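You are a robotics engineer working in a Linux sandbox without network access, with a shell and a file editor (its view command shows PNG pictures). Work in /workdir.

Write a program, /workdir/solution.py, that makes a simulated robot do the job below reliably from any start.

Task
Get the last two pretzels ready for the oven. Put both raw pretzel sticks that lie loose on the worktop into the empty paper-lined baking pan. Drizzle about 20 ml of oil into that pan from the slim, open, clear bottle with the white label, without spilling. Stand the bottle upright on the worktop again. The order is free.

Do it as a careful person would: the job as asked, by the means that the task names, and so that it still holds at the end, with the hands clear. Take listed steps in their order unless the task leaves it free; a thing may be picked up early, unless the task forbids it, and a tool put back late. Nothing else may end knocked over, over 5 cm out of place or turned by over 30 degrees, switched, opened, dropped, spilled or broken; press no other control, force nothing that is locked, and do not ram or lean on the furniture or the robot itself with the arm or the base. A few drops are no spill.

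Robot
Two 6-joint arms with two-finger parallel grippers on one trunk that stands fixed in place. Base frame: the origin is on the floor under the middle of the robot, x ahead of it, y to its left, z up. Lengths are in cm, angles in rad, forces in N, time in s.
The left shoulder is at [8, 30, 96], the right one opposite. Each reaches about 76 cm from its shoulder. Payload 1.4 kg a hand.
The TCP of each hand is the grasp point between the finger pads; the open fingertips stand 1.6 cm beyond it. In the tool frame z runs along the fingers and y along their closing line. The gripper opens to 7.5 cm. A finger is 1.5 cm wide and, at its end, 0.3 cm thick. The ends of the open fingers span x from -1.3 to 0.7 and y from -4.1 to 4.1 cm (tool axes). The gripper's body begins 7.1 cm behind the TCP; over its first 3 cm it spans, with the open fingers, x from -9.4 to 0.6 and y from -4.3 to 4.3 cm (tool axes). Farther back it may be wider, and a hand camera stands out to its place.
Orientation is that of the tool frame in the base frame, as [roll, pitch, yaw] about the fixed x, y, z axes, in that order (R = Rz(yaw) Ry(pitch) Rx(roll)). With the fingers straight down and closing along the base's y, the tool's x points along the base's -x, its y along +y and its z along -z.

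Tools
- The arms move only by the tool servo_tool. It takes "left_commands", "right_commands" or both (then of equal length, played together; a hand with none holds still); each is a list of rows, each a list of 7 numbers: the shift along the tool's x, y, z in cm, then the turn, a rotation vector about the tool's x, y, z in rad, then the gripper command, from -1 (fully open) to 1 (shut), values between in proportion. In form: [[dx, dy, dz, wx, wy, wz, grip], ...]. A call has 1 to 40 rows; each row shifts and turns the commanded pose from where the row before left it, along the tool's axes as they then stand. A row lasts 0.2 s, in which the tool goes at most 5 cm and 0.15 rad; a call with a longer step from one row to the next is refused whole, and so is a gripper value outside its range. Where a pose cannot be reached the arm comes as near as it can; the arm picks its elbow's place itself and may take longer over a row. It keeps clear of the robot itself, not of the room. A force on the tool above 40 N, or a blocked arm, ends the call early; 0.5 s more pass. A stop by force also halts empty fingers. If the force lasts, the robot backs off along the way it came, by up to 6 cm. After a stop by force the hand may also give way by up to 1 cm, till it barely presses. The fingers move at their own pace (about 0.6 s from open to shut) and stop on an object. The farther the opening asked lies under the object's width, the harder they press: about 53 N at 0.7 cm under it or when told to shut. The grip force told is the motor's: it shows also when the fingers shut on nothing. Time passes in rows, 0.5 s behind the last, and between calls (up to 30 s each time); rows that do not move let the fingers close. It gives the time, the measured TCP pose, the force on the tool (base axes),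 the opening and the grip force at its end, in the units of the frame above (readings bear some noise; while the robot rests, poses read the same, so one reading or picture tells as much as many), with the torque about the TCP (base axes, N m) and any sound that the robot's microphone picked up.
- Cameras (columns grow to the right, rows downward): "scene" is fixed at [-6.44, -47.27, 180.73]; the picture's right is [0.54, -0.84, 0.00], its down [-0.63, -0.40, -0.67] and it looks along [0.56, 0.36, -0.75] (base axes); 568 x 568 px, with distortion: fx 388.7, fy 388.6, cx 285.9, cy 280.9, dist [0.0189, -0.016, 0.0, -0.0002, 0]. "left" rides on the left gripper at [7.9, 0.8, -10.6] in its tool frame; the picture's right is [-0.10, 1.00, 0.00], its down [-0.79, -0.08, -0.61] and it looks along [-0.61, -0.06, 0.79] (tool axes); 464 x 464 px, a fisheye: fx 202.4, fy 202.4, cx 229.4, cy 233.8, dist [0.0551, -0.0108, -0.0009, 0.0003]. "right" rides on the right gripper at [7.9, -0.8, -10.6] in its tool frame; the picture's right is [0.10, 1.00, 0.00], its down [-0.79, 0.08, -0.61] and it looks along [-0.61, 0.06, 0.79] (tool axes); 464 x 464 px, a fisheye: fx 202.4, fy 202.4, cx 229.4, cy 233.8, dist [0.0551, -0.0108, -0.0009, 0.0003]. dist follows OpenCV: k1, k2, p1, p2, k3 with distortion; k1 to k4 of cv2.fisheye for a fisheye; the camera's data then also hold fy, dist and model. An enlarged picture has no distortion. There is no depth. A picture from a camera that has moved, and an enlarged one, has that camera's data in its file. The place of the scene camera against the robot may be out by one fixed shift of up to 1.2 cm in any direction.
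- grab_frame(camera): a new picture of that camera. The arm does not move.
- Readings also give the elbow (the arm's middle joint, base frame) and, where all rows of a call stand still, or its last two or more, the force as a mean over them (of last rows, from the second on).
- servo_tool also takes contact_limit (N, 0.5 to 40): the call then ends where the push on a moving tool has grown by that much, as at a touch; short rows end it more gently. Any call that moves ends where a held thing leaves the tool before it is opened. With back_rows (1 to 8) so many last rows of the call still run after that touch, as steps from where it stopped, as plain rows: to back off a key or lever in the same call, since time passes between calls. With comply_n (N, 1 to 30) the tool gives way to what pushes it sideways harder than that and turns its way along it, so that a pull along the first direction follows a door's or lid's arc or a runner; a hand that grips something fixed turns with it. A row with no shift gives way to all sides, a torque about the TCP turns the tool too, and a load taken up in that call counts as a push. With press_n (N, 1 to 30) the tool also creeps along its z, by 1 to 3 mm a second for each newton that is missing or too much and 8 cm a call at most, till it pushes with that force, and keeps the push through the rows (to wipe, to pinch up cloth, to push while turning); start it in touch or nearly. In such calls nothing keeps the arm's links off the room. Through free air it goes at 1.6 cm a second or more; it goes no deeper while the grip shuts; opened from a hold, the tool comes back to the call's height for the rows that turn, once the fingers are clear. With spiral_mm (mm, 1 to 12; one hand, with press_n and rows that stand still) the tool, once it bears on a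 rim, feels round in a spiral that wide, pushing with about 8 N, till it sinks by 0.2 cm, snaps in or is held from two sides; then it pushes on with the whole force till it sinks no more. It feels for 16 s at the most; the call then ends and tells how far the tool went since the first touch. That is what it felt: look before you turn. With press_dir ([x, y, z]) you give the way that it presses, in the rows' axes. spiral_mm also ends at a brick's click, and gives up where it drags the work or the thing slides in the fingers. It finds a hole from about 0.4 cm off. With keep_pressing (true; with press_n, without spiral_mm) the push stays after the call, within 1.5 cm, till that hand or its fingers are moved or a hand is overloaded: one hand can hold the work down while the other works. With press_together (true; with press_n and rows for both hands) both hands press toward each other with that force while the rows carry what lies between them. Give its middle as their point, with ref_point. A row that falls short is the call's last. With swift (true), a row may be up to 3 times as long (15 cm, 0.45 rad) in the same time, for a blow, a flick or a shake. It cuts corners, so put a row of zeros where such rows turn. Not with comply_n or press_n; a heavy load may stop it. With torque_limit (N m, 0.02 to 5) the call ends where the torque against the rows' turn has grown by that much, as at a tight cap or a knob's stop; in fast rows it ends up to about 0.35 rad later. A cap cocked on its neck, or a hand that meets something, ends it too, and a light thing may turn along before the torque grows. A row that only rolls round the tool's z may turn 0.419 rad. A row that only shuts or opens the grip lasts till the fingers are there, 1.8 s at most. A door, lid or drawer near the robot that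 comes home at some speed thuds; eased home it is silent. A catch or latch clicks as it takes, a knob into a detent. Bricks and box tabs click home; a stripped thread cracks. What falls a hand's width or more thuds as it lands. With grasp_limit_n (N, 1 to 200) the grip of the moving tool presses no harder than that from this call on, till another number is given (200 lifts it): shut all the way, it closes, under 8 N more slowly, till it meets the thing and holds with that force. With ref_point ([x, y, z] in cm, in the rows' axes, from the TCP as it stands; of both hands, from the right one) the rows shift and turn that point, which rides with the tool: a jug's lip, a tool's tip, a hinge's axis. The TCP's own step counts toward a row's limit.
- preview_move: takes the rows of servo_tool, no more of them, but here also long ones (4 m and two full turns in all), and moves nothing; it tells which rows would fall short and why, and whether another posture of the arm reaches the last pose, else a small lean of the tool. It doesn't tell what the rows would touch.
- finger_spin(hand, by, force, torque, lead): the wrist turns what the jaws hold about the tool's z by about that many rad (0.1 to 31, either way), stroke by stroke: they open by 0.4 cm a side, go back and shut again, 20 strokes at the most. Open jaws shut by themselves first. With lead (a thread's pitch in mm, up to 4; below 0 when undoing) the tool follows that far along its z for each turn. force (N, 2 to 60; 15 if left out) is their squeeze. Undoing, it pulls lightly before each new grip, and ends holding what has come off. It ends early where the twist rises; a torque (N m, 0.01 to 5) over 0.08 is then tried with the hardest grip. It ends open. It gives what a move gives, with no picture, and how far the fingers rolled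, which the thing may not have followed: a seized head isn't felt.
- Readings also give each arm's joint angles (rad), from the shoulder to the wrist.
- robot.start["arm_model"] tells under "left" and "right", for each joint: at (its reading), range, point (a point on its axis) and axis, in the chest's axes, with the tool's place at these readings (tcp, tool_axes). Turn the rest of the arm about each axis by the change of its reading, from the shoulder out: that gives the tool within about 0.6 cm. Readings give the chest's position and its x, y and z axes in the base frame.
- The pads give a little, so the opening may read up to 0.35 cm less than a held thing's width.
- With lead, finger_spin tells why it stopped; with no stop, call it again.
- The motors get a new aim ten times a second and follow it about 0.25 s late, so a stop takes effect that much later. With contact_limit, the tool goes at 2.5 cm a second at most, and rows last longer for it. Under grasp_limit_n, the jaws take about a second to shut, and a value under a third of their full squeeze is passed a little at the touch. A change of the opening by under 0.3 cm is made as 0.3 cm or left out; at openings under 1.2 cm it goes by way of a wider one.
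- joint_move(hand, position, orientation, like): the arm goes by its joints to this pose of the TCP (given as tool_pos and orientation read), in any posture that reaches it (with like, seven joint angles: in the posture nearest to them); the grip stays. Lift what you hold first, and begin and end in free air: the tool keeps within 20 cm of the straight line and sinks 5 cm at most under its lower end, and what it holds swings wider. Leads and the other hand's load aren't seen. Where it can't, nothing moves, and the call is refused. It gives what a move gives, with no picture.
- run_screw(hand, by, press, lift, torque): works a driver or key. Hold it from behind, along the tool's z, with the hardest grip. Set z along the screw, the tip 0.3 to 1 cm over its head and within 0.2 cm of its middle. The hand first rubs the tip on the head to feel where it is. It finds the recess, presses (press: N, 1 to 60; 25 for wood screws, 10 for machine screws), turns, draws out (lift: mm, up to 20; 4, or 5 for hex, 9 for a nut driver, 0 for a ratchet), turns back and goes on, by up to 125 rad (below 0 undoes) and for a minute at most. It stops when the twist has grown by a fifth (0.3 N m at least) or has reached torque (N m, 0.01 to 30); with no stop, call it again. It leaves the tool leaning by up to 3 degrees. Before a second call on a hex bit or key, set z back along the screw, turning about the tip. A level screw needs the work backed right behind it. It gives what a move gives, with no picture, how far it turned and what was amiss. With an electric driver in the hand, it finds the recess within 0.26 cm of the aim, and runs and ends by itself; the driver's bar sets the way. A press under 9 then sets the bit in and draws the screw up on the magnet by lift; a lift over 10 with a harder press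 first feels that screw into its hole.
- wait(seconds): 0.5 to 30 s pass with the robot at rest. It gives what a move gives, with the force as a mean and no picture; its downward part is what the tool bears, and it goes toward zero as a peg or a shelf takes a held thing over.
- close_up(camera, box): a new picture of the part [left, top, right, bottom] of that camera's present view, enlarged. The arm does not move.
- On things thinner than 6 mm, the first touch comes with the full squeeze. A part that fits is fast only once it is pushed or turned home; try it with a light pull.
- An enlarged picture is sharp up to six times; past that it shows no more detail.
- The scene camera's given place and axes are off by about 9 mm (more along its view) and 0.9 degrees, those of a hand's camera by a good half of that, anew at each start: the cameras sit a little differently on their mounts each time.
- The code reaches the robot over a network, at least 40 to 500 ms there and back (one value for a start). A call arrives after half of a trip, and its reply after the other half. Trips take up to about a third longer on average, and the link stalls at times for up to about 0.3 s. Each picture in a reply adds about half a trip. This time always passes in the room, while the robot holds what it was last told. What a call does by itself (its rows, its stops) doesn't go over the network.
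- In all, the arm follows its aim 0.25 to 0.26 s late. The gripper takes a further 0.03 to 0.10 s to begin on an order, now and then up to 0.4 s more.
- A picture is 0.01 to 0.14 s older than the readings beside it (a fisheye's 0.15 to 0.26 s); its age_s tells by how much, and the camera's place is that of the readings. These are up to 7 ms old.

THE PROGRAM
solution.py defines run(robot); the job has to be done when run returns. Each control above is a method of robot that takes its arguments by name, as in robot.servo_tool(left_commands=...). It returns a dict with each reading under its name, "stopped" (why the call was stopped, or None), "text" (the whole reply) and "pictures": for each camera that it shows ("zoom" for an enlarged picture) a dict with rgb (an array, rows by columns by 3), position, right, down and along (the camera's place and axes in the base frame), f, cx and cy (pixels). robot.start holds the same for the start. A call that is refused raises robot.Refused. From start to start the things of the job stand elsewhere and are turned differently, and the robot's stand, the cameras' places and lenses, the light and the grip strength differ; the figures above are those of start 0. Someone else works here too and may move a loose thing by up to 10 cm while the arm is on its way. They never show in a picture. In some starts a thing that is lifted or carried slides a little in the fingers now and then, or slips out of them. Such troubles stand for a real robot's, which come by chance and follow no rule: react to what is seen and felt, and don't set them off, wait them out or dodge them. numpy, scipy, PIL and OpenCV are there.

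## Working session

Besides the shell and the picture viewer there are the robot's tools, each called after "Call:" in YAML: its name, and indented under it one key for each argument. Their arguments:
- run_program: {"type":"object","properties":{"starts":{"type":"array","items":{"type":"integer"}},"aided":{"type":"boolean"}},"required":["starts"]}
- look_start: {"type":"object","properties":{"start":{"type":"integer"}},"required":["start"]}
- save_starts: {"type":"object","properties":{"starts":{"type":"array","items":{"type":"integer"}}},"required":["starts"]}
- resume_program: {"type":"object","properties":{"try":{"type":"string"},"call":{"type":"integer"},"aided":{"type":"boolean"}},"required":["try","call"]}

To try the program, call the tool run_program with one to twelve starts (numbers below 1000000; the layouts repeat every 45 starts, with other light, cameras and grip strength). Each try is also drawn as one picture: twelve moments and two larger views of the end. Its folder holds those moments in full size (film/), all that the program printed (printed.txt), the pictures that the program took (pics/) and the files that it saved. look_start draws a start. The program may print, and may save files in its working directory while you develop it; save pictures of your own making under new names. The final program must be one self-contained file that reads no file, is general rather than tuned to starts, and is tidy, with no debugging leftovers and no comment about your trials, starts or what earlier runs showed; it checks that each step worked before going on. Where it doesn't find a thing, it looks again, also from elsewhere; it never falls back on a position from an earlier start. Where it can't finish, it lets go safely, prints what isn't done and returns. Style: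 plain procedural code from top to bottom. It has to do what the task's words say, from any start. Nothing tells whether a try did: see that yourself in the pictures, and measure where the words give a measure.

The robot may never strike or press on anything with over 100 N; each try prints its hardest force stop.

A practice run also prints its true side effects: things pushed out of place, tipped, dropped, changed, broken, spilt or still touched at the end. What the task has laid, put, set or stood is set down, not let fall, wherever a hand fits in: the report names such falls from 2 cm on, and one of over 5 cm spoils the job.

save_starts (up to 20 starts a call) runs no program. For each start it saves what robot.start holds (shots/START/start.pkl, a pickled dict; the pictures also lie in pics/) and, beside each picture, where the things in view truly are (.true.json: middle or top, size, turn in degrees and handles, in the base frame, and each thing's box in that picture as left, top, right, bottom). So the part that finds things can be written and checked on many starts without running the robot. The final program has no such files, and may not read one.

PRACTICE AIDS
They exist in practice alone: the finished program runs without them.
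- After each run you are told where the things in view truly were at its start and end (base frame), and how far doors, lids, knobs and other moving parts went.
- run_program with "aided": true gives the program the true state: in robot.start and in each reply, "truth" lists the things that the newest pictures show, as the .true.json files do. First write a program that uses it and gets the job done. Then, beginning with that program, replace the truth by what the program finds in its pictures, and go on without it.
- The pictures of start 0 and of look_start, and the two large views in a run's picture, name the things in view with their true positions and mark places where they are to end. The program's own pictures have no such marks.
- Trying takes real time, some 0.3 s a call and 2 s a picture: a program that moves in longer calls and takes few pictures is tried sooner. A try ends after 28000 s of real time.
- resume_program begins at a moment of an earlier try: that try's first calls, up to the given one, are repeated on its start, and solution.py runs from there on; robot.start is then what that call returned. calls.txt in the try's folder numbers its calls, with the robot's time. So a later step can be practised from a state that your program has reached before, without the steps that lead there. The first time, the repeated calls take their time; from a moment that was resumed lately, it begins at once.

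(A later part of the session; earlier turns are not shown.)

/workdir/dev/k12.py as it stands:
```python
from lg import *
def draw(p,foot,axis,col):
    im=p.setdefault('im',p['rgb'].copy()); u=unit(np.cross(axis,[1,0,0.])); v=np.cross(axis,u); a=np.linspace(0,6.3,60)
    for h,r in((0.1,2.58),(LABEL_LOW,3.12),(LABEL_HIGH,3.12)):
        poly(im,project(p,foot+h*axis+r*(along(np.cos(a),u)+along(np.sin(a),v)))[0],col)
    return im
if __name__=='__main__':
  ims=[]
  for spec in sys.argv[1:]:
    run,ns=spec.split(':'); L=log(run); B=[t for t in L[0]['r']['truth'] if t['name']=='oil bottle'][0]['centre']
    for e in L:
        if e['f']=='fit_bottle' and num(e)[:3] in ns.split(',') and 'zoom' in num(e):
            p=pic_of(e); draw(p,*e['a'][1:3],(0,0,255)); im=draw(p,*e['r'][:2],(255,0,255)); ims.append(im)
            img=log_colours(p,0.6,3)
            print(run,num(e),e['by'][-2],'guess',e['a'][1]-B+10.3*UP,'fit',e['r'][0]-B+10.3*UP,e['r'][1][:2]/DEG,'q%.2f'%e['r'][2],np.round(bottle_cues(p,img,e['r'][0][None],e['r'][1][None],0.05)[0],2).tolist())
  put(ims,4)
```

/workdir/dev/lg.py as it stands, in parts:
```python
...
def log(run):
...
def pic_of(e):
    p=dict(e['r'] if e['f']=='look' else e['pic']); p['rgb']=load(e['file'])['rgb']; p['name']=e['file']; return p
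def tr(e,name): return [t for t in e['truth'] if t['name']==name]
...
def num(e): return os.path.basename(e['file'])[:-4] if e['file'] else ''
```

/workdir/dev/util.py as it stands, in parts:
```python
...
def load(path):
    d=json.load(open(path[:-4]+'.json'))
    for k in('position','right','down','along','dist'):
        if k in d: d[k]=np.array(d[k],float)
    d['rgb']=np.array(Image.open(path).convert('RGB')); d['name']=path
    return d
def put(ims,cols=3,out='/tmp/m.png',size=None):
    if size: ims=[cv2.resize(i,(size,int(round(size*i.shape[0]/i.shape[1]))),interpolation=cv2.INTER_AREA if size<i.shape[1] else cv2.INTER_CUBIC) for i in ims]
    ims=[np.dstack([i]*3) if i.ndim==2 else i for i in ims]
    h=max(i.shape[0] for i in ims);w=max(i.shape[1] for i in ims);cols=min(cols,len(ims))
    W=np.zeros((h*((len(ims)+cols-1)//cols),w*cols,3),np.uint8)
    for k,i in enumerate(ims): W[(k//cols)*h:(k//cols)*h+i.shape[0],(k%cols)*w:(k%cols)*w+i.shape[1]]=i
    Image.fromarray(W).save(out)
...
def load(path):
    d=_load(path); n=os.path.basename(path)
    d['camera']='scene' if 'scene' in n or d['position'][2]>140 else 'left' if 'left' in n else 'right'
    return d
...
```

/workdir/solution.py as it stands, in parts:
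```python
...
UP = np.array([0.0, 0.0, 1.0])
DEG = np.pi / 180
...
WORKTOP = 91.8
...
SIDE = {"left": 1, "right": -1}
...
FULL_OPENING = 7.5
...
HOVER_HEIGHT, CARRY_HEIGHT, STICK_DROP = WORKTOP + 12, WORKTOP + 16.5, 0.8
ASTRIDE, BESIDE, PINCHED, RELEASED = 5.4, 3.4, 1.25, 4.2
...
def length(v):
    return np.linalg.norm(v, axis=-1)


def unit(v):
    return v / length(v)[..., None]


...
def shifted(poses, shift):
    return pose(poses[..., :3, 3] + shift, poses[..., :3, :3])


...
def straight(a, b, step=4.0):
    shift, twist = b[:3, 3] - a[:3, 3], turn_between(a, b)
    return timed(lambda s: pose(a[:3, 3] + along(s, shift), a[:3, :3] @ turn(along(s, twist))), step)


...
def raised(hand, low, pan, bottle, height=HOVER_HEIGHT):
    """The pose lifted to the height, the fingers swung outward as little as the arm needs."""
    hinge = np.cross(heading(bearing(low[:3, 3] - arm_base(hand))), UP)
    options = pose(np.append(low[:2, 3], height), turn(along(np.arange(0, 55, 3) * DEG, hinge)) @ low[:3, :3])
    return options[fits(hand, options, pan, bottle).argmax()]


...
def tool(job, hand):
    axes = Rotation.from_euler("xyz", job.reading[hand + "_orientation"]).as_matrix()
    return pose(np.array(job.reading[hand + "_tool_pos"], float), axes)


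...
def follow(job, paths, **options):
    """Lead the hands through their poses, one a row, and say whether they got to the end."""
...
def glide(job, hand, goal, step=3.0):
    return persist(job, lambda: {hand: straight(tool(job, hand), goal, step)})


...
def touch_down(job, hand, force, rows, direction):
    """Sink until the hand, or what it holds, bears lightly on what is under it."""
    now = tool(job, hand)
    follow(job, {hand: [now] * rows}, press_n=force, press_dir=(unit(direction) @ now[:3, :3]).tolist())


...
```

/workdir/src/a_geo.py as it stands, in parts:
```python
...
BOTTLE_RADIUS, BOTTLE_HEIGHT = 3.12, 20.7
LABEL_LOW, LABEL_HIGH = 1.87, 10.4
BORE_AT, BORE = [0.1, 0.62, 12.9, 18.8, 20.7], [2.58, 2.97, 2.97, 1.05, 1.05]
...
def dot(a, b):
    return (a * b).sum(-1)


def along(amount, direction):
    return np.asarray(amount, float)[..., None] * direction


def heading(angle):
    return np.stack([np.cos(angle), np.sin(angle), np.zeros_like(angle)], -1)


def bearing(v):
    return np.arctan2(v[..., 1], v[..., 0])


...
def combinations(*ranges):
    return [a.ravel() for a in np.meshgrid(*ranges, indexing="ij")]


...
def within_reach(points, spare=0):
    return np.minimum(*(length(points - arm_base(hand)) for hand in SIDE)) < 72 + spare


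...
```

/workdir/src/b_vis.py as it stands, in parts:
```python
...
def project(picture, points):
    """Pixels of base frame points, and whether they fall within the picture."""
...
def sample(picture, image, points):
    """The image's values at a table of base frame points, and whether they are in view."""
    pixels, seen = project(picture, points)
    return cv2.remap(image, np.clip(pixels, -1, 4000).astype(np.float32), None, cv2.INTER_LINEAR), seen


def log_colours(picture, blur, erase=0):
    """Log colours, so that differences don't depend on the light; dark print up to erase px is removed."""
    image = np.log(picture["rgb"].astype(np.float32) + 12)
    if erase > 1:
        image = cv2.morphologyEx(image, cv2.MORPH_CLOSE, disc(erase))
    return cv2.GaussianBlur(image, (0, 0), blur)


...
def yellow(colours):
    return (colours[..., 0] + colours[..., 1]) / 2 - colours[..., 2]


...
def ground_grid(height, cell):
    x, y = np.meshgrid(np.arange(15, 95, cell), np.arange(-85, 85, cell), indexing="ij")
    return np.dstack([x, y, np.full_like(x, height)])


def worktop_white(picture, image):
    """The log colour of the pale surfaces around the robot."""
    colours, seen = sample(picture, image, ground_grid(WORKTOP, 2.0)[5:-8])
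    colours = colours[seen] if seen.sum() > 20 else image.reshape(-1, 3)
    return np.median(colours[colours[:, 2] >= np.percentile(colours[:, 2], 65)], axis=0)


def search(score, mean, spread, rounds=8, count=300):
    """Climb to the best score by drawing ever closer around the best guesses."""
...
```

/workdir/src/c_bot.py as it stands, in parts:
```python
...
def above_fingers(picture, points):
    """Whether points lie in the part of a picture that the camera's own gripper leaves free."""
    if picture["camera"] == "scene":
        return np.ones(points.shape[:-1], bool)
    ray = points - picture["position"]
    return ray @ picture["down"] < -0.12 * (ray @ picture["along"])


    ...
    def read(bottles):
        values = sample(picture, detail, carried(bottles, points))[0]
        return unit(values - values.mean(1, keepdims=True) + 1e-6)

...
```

```bash
cd /workdir; for r in runs/00[4-9]_start0 runs/010_start0; do echo $r; grep -n -i -E "grasp_limit_n|GRIP *=|GRIP,.*=" $r/solution.py | cut -c1-170 | head -4; done; cd dev; python3 k4.py '011_start*' | cut -c1-200 | head -24; ls ../runs/*/log.pkl | wc -l; head -c 1500 ../runs/012_start59/calls.txt
```

```text
runs/004_start0
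runs/005_start0
40:now={}; grip={'left':-1,'right':-1}; RB=[None]; LOG=[]
148:    r=follow({'right':[tool('right')]*7},grasp_limit_n=30); print(r['right_opening'],r['right_gripper_force'],truth('oil bottle'),r['right_wrist_force'])
runs/006_start0
40:now={}; grip={'left':-1,'right':-1}; RB=[None]; LOG=[]
runs/007_start0
40:now={}; grip={'left':-1,'right':-1}; RB=[None]; LOG=[]
runs/008_start0
40:now={}; grip={'left':-1,'right':-1}; RB=[None]; LOG=[]
198:        go(h,lifted(G,1.0),settle=0,step=1); grip[h]=width(4.2); follow({h:[tool(h)]},grasp_limit_n=4); state(h,'low'); print('nominal',G[:3,3].round(2))
202:        grip[h]=1; follow({h:[tool(h)]*8},grasp_limit_n=4); state(h,'shut'); frame(h)
runs/009_start0
40:now={}; grip={'left':-1,'right':-1}; RB=[None]; LOG=[]
runs/010_start0
757:            grip = 1 - 2 * job.opening[hand] / FULL_OPENING
949:    follow(job, {hand: [shifted(tool(job, hand), (0.2 - 0.9 * abs(take[2, 1])) * UP)]}, grasp_limit_n=5)
1062:            follow(job, {hand: [tool(job, hand)] * 6}, grasp_limit_n=30)
45 r lean 35 cant -26: 0s z3 o1.69 (-2.9 -2.1) | 2s z8 o1.32 (-5.9 -4.3) | 4s z12 o1.32 (-7.0 -4.8) | 6s z12 o1.28 (-7.6 -5.9)! | 11s z11 o1.28 (-7.3 -4.6) | 14s z6 o1.28 (-4.4 -3.4) | 15s z4 o1.28 (-
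45 r lean 36 cant -15: 0s z3 o2.16 (-2.4 -1.9) | 3s z10 o1.50 (-6.8 -3.9) | 6s z11 o1.12 (-7.5 -4.7)! | 10s z11 o1.08 (-7.6 -4.4) | 13s z11 o1.08 (-7.9 -4.4) | 16s z5 o1.36 (-4.6 -2.0) | 17s z4 o1.36 
46 l lean -6 cant -3: 0s z2 o2.29 (-2.0 -1.0) | 3s z10 o1.60 (-5.7 -3.7) | 6s z13 o1.24 (-7.4 -4.8)! | 8s z12 o1.23 (-8.1 -5.5) | 11s z5 o1.24 (-3.7 -3.0) | 12s z4 o1.24 (-3.8 -2.5) | 14s z4 o4.24 (-3
46 l lean 12 cant 0: 0s z2 o2.13 (-1.8 -1.3) | 3s z11 o1.76 (-4.9 -4.3) | 6s z13 o1.40 (-6.9 -6.0) | 9s z12 o1.08 (-6.8 -6.0)! | 11s z6 o1.06 (-4.4 -3.9) | 13s z3 o1.06 (-2.1 -1.6) | 15s z3 o4.17 (-2.
48 r lean 41 cant -6: 0s z3 o1.82 (-2.4 -1.8) | 3s z11 o1.31 (-6.0 -3.2) | 7s z10 o1.25 (-5.9 -4.7)! | 8s z11 o1.25 (-6.4 -4.8) | 11s z6 o1.25 (-5.0 -4.5) | 12s z4 o1.28 (-3.5 -3.2) | 13s z4 o4.16 (-3
49 l lean 0 cant -3: 0s z2 o2.30 (-1.7 -0.7) | 3s z11 o1.87 (-4.1 -3.1) | 6s z12 o1.50 (-5.8 -4.6) | 11s z12 o1.18 (-6.4 -4.7)! | 12s z5 o1.18 (-5.0 -4.1) | 14s z3 o1.22 (-2.0 -1.0) | 16s z3 o4.21 (-1
49 l lean 6 cant 0: 0s z2 o1.98 (-1.5 -0.9) | 3s z10 o1.62 (-4.8 -2.7) | 7s z13 o1.58 (-6.4 -4.5) | 11s z6 o1.28 (-4.8 -3.8) | 13s z3 o1.30 (-2.1 -1.2) | 15s z3 o4.18 (-2.5 -1.5)
50 r lean 36 cant -30: 0s z3 o1.85 (-2.8 -1.9) | 2s z10 o1.48 (-6.9 -3.8) | 4s z9 o1.25 (-6.8 -4.2)! | 9s z11 o1.22 (-8.0 -2.9) | 12s z13 o1.22 (-9.1 -3.3) | 15s z6 o1.22 (-4.7 -3.5) | 16s z3 o1.22 (-
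50 r lean 43 cant -12: 0s z2 o1.92 (-2.2 -1.7) | 2s z10 o1.56 (-5.6 -4.3) | 6s z9 o1.25 (-6.5 -4.7)! | 8s z13 o1.22 (-6.8 -5.1) | 11s z5 o1.22 (-4.0 -3.4) | 12s z4 o1.22 (-2.9 -2.5) | 14s z4 o4.21 (-2
51 l lean 37 cant 0: 0s z2 o1.78 (-1.9 -1.2) | 3s z11 o1.40 (-5.8 -4.0) | 7s z12 o1.39 (-7.3 -5.1) | 9s z10 o1.13 (-8.0 -6.3)! | 10s z7 o1.13 (-5.9 -4.5) | 12s z4 o1.15 (-3.2 -2.8) | 13s z5 o4.23 (-3.
52 r lean 49 cant -21: 0s z2 o1.86 (-2.0 -1.5) | 3s z9 o1.77 (-6.2 -2.8) | 4s z12 o1.45 (-7.3 -3.0) | 9s z11 o1.13 (-7.3 -3.1)! | 10s z11 o1.13 (-7.0 -3.3) | 13s z6 o1.10 (-5.2 -3.6) | 15s z3 o1.13 (-
52 r lean 42 cant -9: 0s z2 o2.15 (-2.1 -1.5) | 3s z9 o1.45 (-6.7 -3.3) | 6s z10 o1.13 (-7.4 -3.3)! | 10s z11 o1.10 (-8.2 -3.8) | 13s z11 o1.10 (-7.4 -3.1) | 15s z5 o1.10 (-4.6 -2.5) | 17s z4 o1.10 (-
53 r lean 0 cant 3: 0s z2 o2.24 (-1.7 -1.3) | 3s z10 o1.68 (-4.5 -2.2) | 7s z12 o1.36 (-6.2 -3.4) | 11s z5 o1.36 (-4.8 -3.5) | 13s z3 o1.36 (-2.8 -2.0) | 14s z3 o4.16 (-2.2 -1.6)
53 r lean -6 cant 9: 0s z2 o2.12 (-2.1 -1.1) | 3s z10 o1.68 (-4.2 -3.2) | 7s z11 o1.32 (-5.9 -4.7) | 11s z6 o1.28 (-5.1 -4.4) | 13s z3 o1.28 (-2.3 -1.3) | 14s z3 o4.20 (-2.2 -1.7)
54 l lean 36 cant 6: 0s z2 o1.91 (-1.7 -0.7) | 3s z10 o1.51 (-6.0 -3.0) | 4s z10 o1.20 (-5.5 -3.7)! | 8s z12 o1.14 (-6.6 -3.4) | 11s z5 o1.14 (-4.1 -3.1) | 12s z3 o1.15 (-1.6 -1.0) | 14s z2 o4.15 (-2.
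54 l lean 36 cant -0: 0s z2 o2.11 (-1.5 -0.8) | 3s z11 o1.57 (-4.7 -3.3) | 7s z12 o1.36 (-6.0 -3.0)! | 8s z11 o1.35 (-6.1 -3.3) | 11s z6 o1.35 (-4.8 -3.7) | 13s z3 o1.36 (-2.1 -0.6) | 14s z2 o4.15 (-1
64 l lean -6 cant -0: 0s z1 o2.16 (-1.3 -0.3) | 2s z10 o1.78 (-3.8 -2.5) | 6s z13 o1.42 (-4.8 -2.9) | 8s z12 o1.42 (-5.2 -3.1) | 10s z12 o1.10 (-5.6 -3.4)! | 12s z5 o1.10 (-3.2 -2.8) | 13s z3 o1.10 (-
64 l lean -6 cant -0: 0s z1 o2.18 (-1.1 -0.5) | 3s z10 o1.82 (-3.3 -1.0) | 7s z13 o1.49 (-4.7 -1.8) | 9s z5 o1.46 (-3.1 -1.8) | 10s z3 o1.48 (-2.2 -1.1) | 12s z3 o4.18 (-2.0 -0.7)
36
1 5.3 s servo_tool
2 8.4 s servo_tool
3 8.6 s grab_frame
4 8.8 s grab_frame
5 9.1 s grab_frame
6 12.0 s close_up
7 17.1 s servo_tool
8 22.4 s servo_tool
9 22.6 s grab_frame
10 23.8 s servo_tool
11 23.9 s grab_frame
12 25.5 s servo_tool
13 26.5 s servo_tool
14 30.1 s servo_tool
15 31.0 s servo_tool
16 31.9 s servo_tool
17 34.3 s servo_tool
18 37.6 s servo_tool
19 39.6 s servo_tool
20 44.9 s servo_tool
21 45.1 s grab_frame
22 47.0 s servo_tool
23 48.3 s servo_tool
24 50.2 s servo_tool
25 51.3 s servo_tool
26 52.8 s servo_tool
27 53.0 s grab_frame
28 57.2 s servo_tool
29 57.4 s grab_frame
30 57.6 s grab_frame
31 57.9 s grab_frame
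32 59.8 s close_up
33 61.6 s servo_tool
34 67.2 s servo_tool
35 67.3 s grab_frame
36 68.5 s servo_tool
37 68.7 s grab_frame
38 70.1 s servo_tool
39 71.3 s servo_tool
40 74.7 s servo_tool
41 75.6 s servo_tool
42 77.0 s servo_tool
43 79.5 s servo_tool
44 82.0 s servo_tool
45 89.3 s servo_tool
46 89.5 s grab_frame
47 89.9 s grab_frame
48 91.8 s servo_tool
49 93.5 s servo_tool
50 94.7 s servo_tool
51 96.2 s servo_tool
52 97.3 s servo_tool
53 98.8 s servo_tool
54 98.9 s grab_frame
55 103.3 s servo_tool
56 103.5 s grab_frame
57 103.7 s grab_frame
58 104.0 s grab_frame
59 106.7 s servo_tool
60 106.8 s grab_frame
61 107.1 s grab_frame
62 107.3 s grab_frame
63 109.0 s close_up
64 111.3 s servo_tool
65 115.2 s servo_tool
66 115.3 s grab_frame
67 116.2 s close_up
68 118.3 s servo_tool
69 119.2 s servo_tool
70 119.4 s grab_frame
71 120.5 s close_up
72 122.1 s servo
```

```bash
cd /workdir; cp solution.py /tmp/solution_012.py; cat > dev/x1.py <<'E'

def run(robot):
    F,W,BACK=_F_,_W_,_B_
    job = SimpleNamespace(robot=robot, reading=robot.start, opening=dict.fromkeys(SIDE, FULL_OPENING), mount={}, pan=None, bottle=None)
    hand=min(SIDE,key=lambda h:tool(job,h)[2,3]); t0=robot.start['time_s']; job.opening[hand]=BESIDE
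    def say(tag):
        r=job.reading; T=tool(job,hand); S=[t for t in r.get('truth',[]) if t['name']=='pretzel stick']; s=''
        if S:
            t=min(S,key=lambda t:length(T[:3,3]-t['centre'])); c=np.array(t['corners'])-T[:3,3]
            u=c@unit(np.cross(T[:3,1],UP)); c2=np.column_stack([u,c[:,2]])[np.argsort(u)]; s='%s %s top %.1f'%(c2[:2].mean(0).round(1),c2[2:].mean(0).round(1),t['top_z']-T[2,3])
        print(tag,'%.1fs z%.0f o%.2f f%.1f'%(r['time_s']-t0,T[2,3]-WORKTOP,r[hand+'_opening'],r[hand+'_gripper_force']),s,'!' if r['stopped'] else '')
    if BACK:
        low=shifted(tool(job,hand),-BACK*unit(np.cross(tool(job,hand)[:3,1],UP)))
        glide(job,hand,shifted(low,0.8*UP)); touch_down(job,hand,2,9,-UP)
    job.opening[hand]=W
    follow(job, {hand: [shifted(tool(job, hand), 0.1 * UP)] * 9}, grasp_limit_n=F); say('pinch')
    low=tool(job,hand); high=raised(hand,low,None,None,CARRY_HEIGHT)
    follow(job,{hand:straight(low,high)}); say('up')
    for i in range(4):
        follow(job,{hand:np.concatenate([straight(tool(job,hand),shifted(high,np.array([0,-12.,0]))),straight(shifted(high,np.array([0,-12.,0])),high)])}); say('sway')
E
cat > dev/xmk.sh <<'E'
#!/bin/bash
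cd /workdir; (cat src/*.py; sed "s/_F_/$2/;s/_W_/$3/;s/_B_/$4/" dev/$1) > solution.py; python3 -m py_compile solution.py
E
chmod +x dev/xmk.sh; dev/xmk.sh x1.py 2 0.6 0
```

```text
(no output)
```

Call:
resume_program:
  try: "012_start59"
  call: 43
  aided: true

```text
start 59: the program ran to its end; ended at 95 s after 6 calls; force stops 0; side effects: stick near is still touched; picture: runs/013_start59/film.png
truly, at the start (base frame, cm): pretzel stick middle [49.2, 5.9, 92.8]; baking pan middle [58.4, -26.8, 92.7], turned 84.0 degrees; pretzel stick middle [58.7, 3.7, 92.9]; oil bottle middle [58.3, -58.3, 102.1], turned -106.0 degrees; worktop top [74.0, -74.0, 91.8], turned -90.0 degrees; gap cover strip middle [65.1, 20.2, 91.2], turned -90.0 degrees; oil bottle cap middle [57.0, -65.0, 92.5], turned -90.0 degrees; parchment sheet middle [57.7, -27.3, 92.7], its own corners [[76.5, -42.8, 93.9], [79.1, -16.2, 94.0], [39.3, -11.7, 94.0], [36.3, -38.3, 94.6]], 100% lying open
truly, at the end (base frame, cm): pretzel stick middle [49.6, 6.8, 104.7]; baking pan middle [58.4, -26.8, 92.7], turned 84.0 degrees; pretzel stick middle [57.4, -23.7, 93.5]; oil bottle middle [58.3, -58.3, 102.1], turned -106.0 degrees; worktop top [74.0, -74.0, 91.8], turned -90.0 degrees; gap cover strip middle [65.1, 20.2, 91.2], turned -90.0 degrees; utensil drawer middle [62.4, -4.4, 77.0], slid to 0.0 (shut 0.0, open 40.0); parchment sheet middle [57.1, -26.1, 92.8], its own corners [[75.3, -42.1, 93.4], [79.0, -15.9, 93.8], [38.9, -10.0, 94.0], [36.1, -36.6, 95.1]], 99% lying open; butter piece middle [87.3, -3.1, 93.7]; butter piece middle [89.1, -2.4, 96.7]; butter tub middle [88.8, -2.4, 94.5], turned -62.0 degrees; butter piece middle [90.2, -1.6, 93.6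]
truly, parts that move: utensil drawer slides from 0 (shut) to 400 (open) mm: 0 at the start, 0 to 0 on the way, 0 at the end; baking soda box flap turns from 0 (shut) to 170 (open) degrees: 84 at the start, 84 to 84 on the way, 84 at the end; corn starch box flap turns from 0 (shut) to 170 (open) degrees: 100 at the start, 100 to 100 on the way, 100 at the end; cutlery drawer slides from 0 (shut) to 400 (open) mm: 0 at the start, 0 to 0 on the way, 0 at the end
pinch 3.1s z2 o2.15 f4.1 [-7.4 -2. ] [ 7.9 -1.8] top 0.3 
up 5.0s z14 o2.11 f1.9 [-5.3 -5.7] [ 7.8 -2.6] top 0.3 
sway 7.7s z18 o1.74 f3.0 [-4.4 -6.9] [ 7.5 -3.1] top 0.5 
sway 10.3s z17 o1.74 f1.4 [-4.2 -7.2] [ 7.4 -3.8] top 0.6 
sway 13.0s z16 o1.74 f1.5 [-3.9 -6.5] [ 7.3 -4. ] top 0.6 
sway 15.7s z17 o1.37 f3.1 [-3.9 -6.3] [ 7.2 -4.4] top 0.9
```

```bash
cd /workdir; dev/xmk.sh x1.py 2.5 0.6 0.9
```

```text
(no output)
```

Call:
resume_program:
  try: "012_start59"
  call: 43
  aided: true

```text
start 59: the program ran to its end; ended at 98 s after 8 calls; force stops 0; side effects: stick near is still touched; picture: runs/014_start59/film.png
truly, at the start (base frame, cm): pretzel stick middle [49.2, 5.9, 92.8]; baking pan middle [58.4, -26.8, 92.7], turned 84.0 degrees; pretzel stick middle [58.7, 3.7, 92.9]; oil bottle middle [58.3, -58.3, 102.1], turned -106.0 degrees; worktop top [74.0, -74.0, 91.8], turned -90.0 degrees; gap cover strip middle [65.1, 20.2, 91.2], turned -90.0 degrees; oil bottle cap middle [57.0, -65.0, 92.5], turned -90.0 degrees; parchment sheet middle [57.7, -27.3, 92.7], its own corners [[76.5, -42.8, 93.9], [79.1, -16.2, 94.0], [39.3, -11.7, 94.0], [36.3, -38.3, 94.6]], 100% lying open
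truly, at the end (base frame, cm): pretzel stick middle [49.7, 6.3, 104.5]; baking pan middle [58.4, -26.8, 92.7], turned 84.0 degrees; pretzel stick middle [57.4, -23.7, 93.5]; oil bottle middle [58.3, -58.3, 102.1], turned -106.0 degrees; worktop top [74.0, -74.0, 91.8], turned -90.0 degrees; gap cover strip middle [65.1, 20.2, 91.2], turned -90.0 degrees; utensil drawer middle [62.4, -4.4, 77.0], slid to 0.0 (shut 0.0, open 40.0); parchment sheet middle [57.1, -26.1, 92.8], its own corners [[75.3, -42.1, 93.4], [79.0, -15.9, 93.8], [38.9, -10.0, 94.0], [36.1, -36.6, 95.1]], 99% lying open; butter piece middle [87.3, -3.1, 93.7]; butter piece middle [89.1, -2.4, 96.7]; butter tub middle [88.8, -2.4, 94.5], turned -62.0 degrees; butter piece middle [90.2, -1.6, 93.6]
truly, parts that move: utensil drawer slides from 0 (shut) to 400 (open) mm: 0 at the start, 0 to 0 on the way, 0 at the end
pinch 5.8s z2 o2.37 f2.4 [-6.9 -2. ] [ 8.3 -1.6] top 0.2 
up 7.7s z15 o2.00 f2.0 [-5.3 -4.3] [ 7.7 -4.1] top 0.1 
sway 10.4s z17 o1.63 f2.2 [-4.6 -5.7] [ 7.  -5.2] top 0.3 
sway 13.2s z16 o1.63 f1.5 [-4.3 -6.1] [ 6.8 -5.6] top 0.4 
sway 15.9s z17 o1.26 f3.3 [-4.1 -6.1] [ 6.2 -5.2] top 0.8 
sway 18.6s z17 o1.26 f2.4 [-4.  -6.3] [ 6.4 -5.6] top 0.8
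```

```bash
cd /workdir; cp /tmp/solution_012.py solution.py; cd dev; cat > b1.py <<'E'
from lg import *
D=[]
for run in sorted(d.split('/')[-2] for d in glob.glob('/workdir/runs/01[12]_start*/log.pkl')):
    L=log(run); B=[t for t in L[0]['r']['truth'] if t['name']=='oil bottle']; B=B[0] if B else None; cur=None
    for e in L:
        if e['f']=='order' and tr(e,'oil bottle'): B=tr(e,'oil bottle')[0]
        if e['f']=='find_bottles':
            cur=dict(run=run,name=num(e)[:3],by=e['by'][-2],full=pic_of(e),near=e['a'][1] if len(e['a'])>1 else None,found=e['r'],zooms=[],true=B); D.append(cur)
        if e['f']=='fit_bottle' and e['by'][-1]=='sight_bottle': cur['zooms'].append(dict(name=num(e)[:3],pic=pic_of(e),guess=e['a'][1:3],fit=e['r']))
D=[d for d in D if d['true'] and d['true']['tilt']<5]
pickle.dump(D,open('/tmp/bottles.pkl','wb'))
import collections
print(len(D),collections.Counter(d['by'] for d in D),sum(len(d['zooms']) for d in D))
for by in ('locate_bottle','close_in','stand_bottle'):
    E=[]
    for d in D:
        if d['by']!=by: continue
        foot=np.array(d['true']['centre'])-10.3*UP; eye=d['full']['position']
        for z in d['zooms']:
            f,a,q=z['fit']; E.append((length(f-eye)/length(foot-eye),np.arccos(unit(f-eye)@unit(foot-eye))/DEG,length(foot-eye),f[2]-WORKTOP,q))
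    E=np.array(E); good=(np.abs(E[:,0]-1)<0.1)&(E[:,1]<9)
    print(by,len(E),good.sum(),'q good',np.round(np.percentile(E[good,4],[0,5,25,50]),2).tolist(),'q bad',np.round(np.sort(E[~good,4])[::-1][:14],2).tolist(),'z',np.percentile(E[good,3],[0,5,95,100]),'dist',np.percentile(E[good,2],[0,50,100]))
E
python3 b1.py
```

```text
218 Counter({'locate_bottle': 115, 'close_in': 82, 'stand_bottle': 21}) 271
locate_bottle 145 102 q good [0.31, 0.48, 0.54, 0.6] q bad [0.53, 0.45, 0.45, 0.39, 0.37, 0.36, 0.35, 0.35, 0.34, 0.33, 0.33, 0.32, 0.3, 0.3] z [-4.2 -4.   3.   6.3] dist [39.9 52.7 83.6]
close_in 103 73 q good [0.39, 0.45, 0.55, 0.59] q bad [0.41, 0.4, 0.4, 0.39, 0.39, 0.39, 0.38, 0.37, 0.36, 0.36, 0.36, 0.36, 0.36, 0.36] z [-1.8 -1.5  1.6  2.1] dist [13.6 19.5 28.7]
stand_bottle 23 19 q good [0.47, 0.53, 0.57, 0.61] q bad [0.42, 0.4, 0.39, 0.36] z [-1.8 -1.7  1.7  1.9] dist [24.7 26.2 28.4]
```

```bash
cd /workdir/dev; cat > b2.py <<'E'
from lg import *
from k12 import draw
D=pickle.load(open('/tmp/bottles.pkl','rb'))
def ok(d,f):
    foot=np.array(d['true']['centre'])-10.3*UP; eye=d['full']['position']
    return abs(length(f-eye)/length(foot-eye)-1)<0.1 and np.arccos(unit(f-eye)@unit(foot-eye))<9*DEG
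if __name__=='__main__':
    ims=[]; seen={}
    for d in D:
        for z in d['zooms']:
            g=ok(d,z['fit'][0]); q=z['fit'][2]; key=(d['run'][-2:],d['by'],g)
            if ((g and q<0.48) or (not g and q>0.355)) and seen.get(key,0)<2:
                seen[key]=seen.get(key,0)+1
                im=draw(dict(z['pic']),*z['fit'][:2],(0,255,0) if g else (255,0,255)); im=cv2.resize(im,(300,300),interpolation=cv2.INTER_AREA)
                cv2.putText(im,'%s %s %s %.2f'%(d['run'][-2:],z['name'],d['by'][:3],q),(3,14),0,.5,(255,0,0),1); ims.append(im)
    print(len(ims)); put(ims[:24],6)
E
python3 b2.py
```

```text
26
```

View /tmp/m.png

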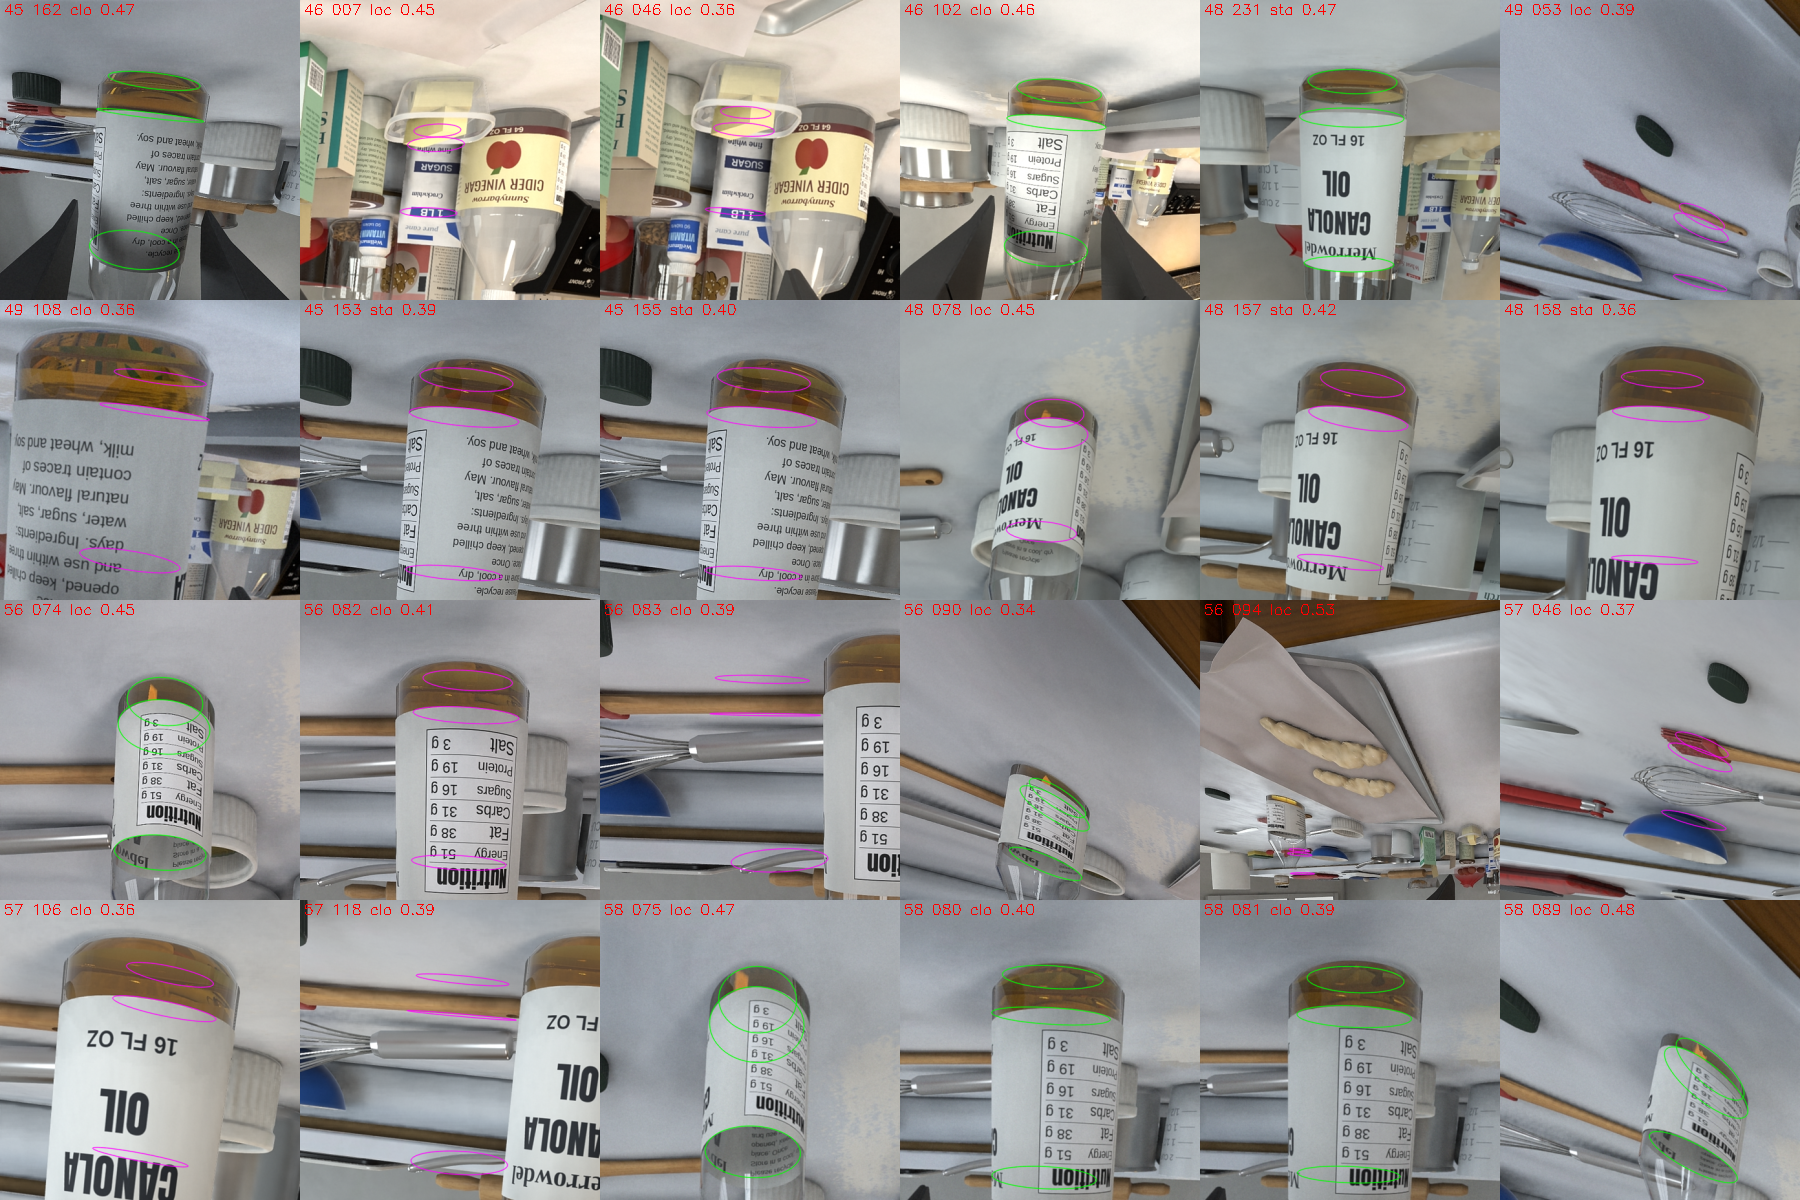

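```bash
cd /workdir/dev; cat > b3new.py <<'E'
def bottle_cues(picture, image, foot, axis, gap):
    """Matches of the label's lower edge, its upper edge, the bottle's sides and the outline of its oily foot."""
    toward = picture["position"] - foot
    toward = toward - along(dot(toward, axis), axis)
    bulge = 1 / np.sqrt(1 - np.minimum(BOTTLE_RADIUS / length(toward), 0.7) ** 2)
    front = unit(toward)
    side = np.cross(axis, front)

    def at(ahead, aside, height, scale=1.0):
        ahead, aside, height = np.broadcast_arrays(ahead, aside, height)
        points = (foot[:, None] + along(ahead, front[:, None]) + along(aside, along(scale, side)[:, None])
                  + along(height, axis[:, None]))
        colours, seen = sample(picture, image, points)
        return colours, seen & above_fingers(picture, points)

    def match(step, seen):
        return (np.tanh(step) * seen).sum(1) / np.maximum(seen.sum(1), seen.shape[1] / 2)

    def across_ring(radius, height, gap):
        around = np.linspace(-1.15, 1.15, 15)
        (upper, seen), (lower, _) = (at(radius * np.cos(around), radius * np.sin(around), height + s) for s in (gap, -gap))
        return upper - lower, seen

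    sign, height = combinations([-1.0, 1.0], np.linspace(0.9, 10.0, 20))
    flank = [at(0.0, sign * (BOTTLE_RADIUS + s * gap), height, bulge) for s in (-1, 1, -3, 3)]
    step = flank[0][0] - flank[1][0]
    if gap < 0.25:
        step = 1.5 * step - 0.5 * (flank[2][0] - flank[3][0])
    low, seen_low = across_ring(BOTTLE_RADIUS, LABEL_LOW, gap)
    high, seen_high = across_ring(BOTTLE_RADIUS, LABEL_HIGH, gap)
    oil, seen_oil = across_ring(BORE[0], BORE_AT[0], gap + 0.1)
    sign, height = combinations([-1.0, 1.0], np.linspace(0.7, 1.4, 4))
    (inner, seen_band), (outer, _) = (at(ahead, sign * (BOTTLE_RADIUS + s), height, bulge)
                                      for ahead, s in ((1.0, -gap - 0.35), (0.0, gap + 0.1)))
    dark = np.concatenate([-oil, outer - inner], 1)
    return np.column_stack([match(np.minimum(low[..., 2], -1.5 * yellow(low)) / 0.4, seen_low),
                            match(-high.mean(-1) / 0.15, seen_high),
                            match((np.abs(step).max(-1) + np.abs(step[..., 0] - step[..., 2])) / 0.2, flank[1][1]),
                            match((dark[..., 2] - yellow(dark)) / 0.6, np.hstack([seen_oil, seen_band]))])


def off_worktop(picture, foot):
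    """A cost for a foot that appears higher or lower than a camera's errors account for."""
    return 0.02 * ((foot[..., 2] - WORKTOP) / (1 + 0.06 * length(foot - picture["position"]))) ** 2


def fit_bottle(picture, foot, axis, gaps, weights=(1, 0.4, 1.5, 1), lean=0.04, depth=0.1):
    """Foot, axis and match of the bottle, searched ever more finely around a guess."""
    sight = foot + LABEL_LOW * axis - picture["position"]
    sight = unit(sight - BOTTLE_RADIUS * heading(bearing(sight)))
    side = unit(np.cross(axis, sight))
    shifts = np.array([sight, side, np.cross(sight, side)])
    leans = np.array([np.cross(side, axis), side])
    distance = length(foot - picture["position"])
    per_cm = picture["f"] / distance

    def placed(g):
        tilted = unit(axis + g[:, 3:] @ leans)
        return foot + g[:, :3] @ shifts + 2 * (axis - tilted), tilted

    def score(g):
        feet, axes = placed(g)
        cues = np.average(bottle_cues(picture, image, feet, axes, gap), axis=1, weights=weights)
        return cues - 0.004 * dot(g[:, 3:], g[:, 3:]) / lean ** 2 - off_worktop(picture, feet)

    guess = np.zeros(5)
    for gap in np.maximum(gaps, 1 / per_cm):
        image = log_colours(picture, max(0.6, 0.5 * gap * per_cm), 0.2 * per_cm)
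        guess, match = search(score, guess, [0.35 * gap * distance, 1.5 * gap, 1.2 * gap, lean, lean / 2], 7, 200)
    foot, axis = placed(guess[None])
    return foot[0], axis[0], match


def find_bottles(picture, near=None):
    """Foot, axis and match of upright bottles with a white label over a band of oil, the likeliest first."""
    eye = picture["position"]
    image = log_colours(picture, 1.0)
    colours = image - worktop_white(picture, image).astype(np.float32)
    grid = ground_grid(WORKTOP, 0.7)
    front = along(BOTTLE_RADIUS, heading(bearing(eye - grid))) + UP
    band, seen = sample(picture, colours, grid + front)
    label, _ = sample(picture, colours, grid + front + 1.8 * UP)
    amber = (yellow(band) - yellow(label)) * seen * (label.mean(-1) > -0.7) * (np.abs(yellow(label)) < 0.25)
    amber *= within_reach(grid, 8) if near is None else length(grid - near) < 16
    best = np.argsort(-amber.ravel())[:min(600, (amber > 0.15).sum())]
    if not len(best):
        return []
    grid, front = grid.reshape(-1, 3)[best], front.reshape(-1, 3)[best]
    feet = np.concatenate([eye + scale * (grid + front - eye) - front for scale in (0.72, 0.85, 1.0, 1.17)])
    cues = bottle_cues(picture, image, feet, np.tile(UP, (len(feet), 1)), 0.6)
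    scores = np.average(cues, axis=1, weights=(1, 0.4, 1, 1.5)) - off_worktop(picture, feet)
    found = []
    while len(found) < 3 and scores.max() > 0.25:
        foot = feet[scores.argmax()]
        found.append(fit_bottle(picture, foot, UP, (0.5, 0.2, 0.08)))
        scores[length(np.cross(feet - eye, unit(foot - eye))) < 4] = 0
    return sorted(found, key=lambda fit: -fit[2])
E
cat > b3.py <<'E'
from b2 import *
exec(open('b3new.py').read())
import time
def work(i):
    d=D[i]; t=time.time(); F=find_bottles(d['full'],d['near']); out=dict(F=F,Z=[]); foot=np.array(d['true']['centre'])-10.3*UP
    for z in d['zooms']:
        p=z['pic']; C=[f for f in F if project(p,f[0]+np.array([[0,0,0.],[0,0,5]]))[1].all()]
        g=C[0] if C else z['guess']
        r=fit_bottle(p,g[0],g[1],(0.3,0.12,0.05)); per=p['f']/length(r[0]-p['position'])
        cu=bottle_cues(p,log_colours(p,0.6,0.2*per),r[0][None],r[1][None],max(0.05,1/per))[0]
        out['Z'].append((r,cu,bool(C)))
    out['t']=time.time()-t
    return out
if __name__=='__main__':
    from multiprocessing import Pool
    R=Pool(2).map(work,range(len(D))); pickle.dump(R,open('/tmp/b3.pkl','wb'))
E
cat > b4.py <<'E'
from b2 import *
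R=pickle.load(open('/tmp/b3.pkl','rb'))
for by in ('locate_bottle','close_in','stand_bottle'):
    S=[(d,r) for d,r in zip(D,R) if d['by']==by]
    vis=lambda d:project(d['full'],np.array(d['true']['centre'])-9*UP)[1]
    print(by,len(S),'visible',sum(vis(d) for d,r in S),'top1 old',sum(bool(d['found']) and ok(d,d['found'][0][0]) for d,r in S),'new',sum(bool(r['F']) and ok(d,r['F'][0][0]) for d,r in S),'t %.1f'%np.mean([r['t'] for d,r in S]))
    print('  full q good',np.round(np.percentile([f[2] for d,r in S for f in r['F'] if ok(d,f[0])],[0,5,25,50]),2).tolist(),'bad',np.round(sorted([f[2] for d,r in S for f in r['F'] if not ok(d,f[0])])[::-1][:12],2).tolist())
    Z=[(d,z,x) for d,r in S for z,x in zip(d['zooms'],r['Z'])]
    g=[x for d,z,x in Z if ok(d,x[0][0])]; b=sorted([(x[0][2],d['run'][2:3]+d['run'][-3:],z['name'],np.round(x[1],2).tolist()) for d,z,x in Z if not ok(d,x[0][0])])[::-1]
    print('  zoom good',len(g),np.round(np.percentile([x[0][2] for x in g],[0,5,25,50]),2).tolist(),'cue p5',np.round(np.percentile([x[1] for x in g],5,axis=0),2).tolist(),'bad',len(b))
    for x in b[:5]: print('    %.2f'%x[0],*x[1:])
E
OMP_NUM_THREADS=1 python3 b3.py && python3 b4.py
```

```text
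locate_bottle 115 visible 111 top1 old 99 new 99 t 1.3
  full q good [0.31, 0.41, 0.58, 0.63] bad [0.63, 0.63, 0.59, 0.58, 0.58, 0.57, 0.55, 0.55, 0.55, 0.55, 0.54, 0.54]
  zoom good 106 [0.45, 0.51, 0.6, 0.66] cue p5 [0.33, 0.0, 0.49, 0.5] bad 39
    0.55 2t56 094 [0.49, 0.98, 0.51, 0.53]
    0.51 2t56 090 [0.39, 0.0, 0.6, 0.79]
    0.47 1t46 007 [-0.01, 0.55, 0.75, 0.61]
    0.45 2t58 089 [0.01, 0.92, 0.82, 0.12]
    0.44 1t49 053 [0.62, 0.59, 0.25, 0.67]
close_in 82 visible 82 top1 old 63 new 75 t 1.2
  full q good [0.5, 0.57, 0.64, 0.7] bad [0.7, 0.7, 0.69, 0.69, 0.68, 0.68, 0.68, 0.67, 0.63, 0.62, 0.61, 0.59]
  zoom good 98 [0.52, 0.56, 0.62, 0.65] cue p5 [0.59, 0.0, 0.46, 0.74] bad 5
    0.70 2t58 127 [0.85, 0.5, 0.49, 0.95]
    0.70 2t58 096 [0.83, 0.46, 0.53, 0.94]
    0.58 2t64 146 [0.21, 1.0, 0.67, 0.65]
    0.52 2t57 118 [0.49, 0.95, 0.4, 0.55]
    0.36 1t64 110 [0.3, 0.18, 0.52, 0.3]
stand_bottle 21 visible 21 top1 old 17 new 20 t 1.1
  full q good [0.58, 0.6, 0.65, 0.72] bad [0.6, 0.57, 0.55, 0.51, 0.51, 0.49, 0.47, 0.46, 0.44, 0.41, 0.41, 0.4]
  zoom good 23 [0.55, 0.58, 0.64, 0.69] cue p5 [0.63, 0.0, 0.44, 0.76] bad 0
```

```bash
cd /workdir/dev; cat > b5.py <<'E'
from b2 import *
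R=pickle.load(open('/tmp/b3.pkl','rb')); ims=[]; B=[]
for d,r in zip(D,R):
    foot=np.array(d['true']['centre'])-10.3*UP
    if r['F'] and not ok(d,r['F'][0][0]): B.append((r['F'][0][2],d,d['full'],r['F'][0],d['name'],foot))
    for z,x in zip(d['zooms'],r['Z']):
        if not ok(d,x[0][0]) and x[0][2]>0.45: B.append((x[0][2]+1,d,z['pic'],x[0],z['name'],foot))
for q,d,p,f,name,foot in sorted(B,key=lambda b:-b[0])[:24]:
    im=draw(dict(p),*f[:2],(255,0,255))
    if q<1:
        c=np.clip(project(p,f[0]+4*UP)[0],75,464-75).astype(int); im=im[c[1]-75:c[1]+75,c[0]-75:c[0]+75]
    im=cv2.resize(im,(300,300),interpolation=cv2.INTER_AREA if q>1 else cv2.INTER_CUBIC)
    cv2.putText(im,'%s %s %s %.2f'%(d['run'][2:3]+d['run'][-3:],name,d['by'][:3],f[2]),(3,14),0,.5,(255,0,0),1); cv2.putText(im,'%s d%.0f'%(f[0]-foot,length(foot-p['position'])),(3,290),0,.5,(255,0,0),1); ims.append(im)
put(ims,6)
E
python3 b5.py
```

```text
(no output)
```

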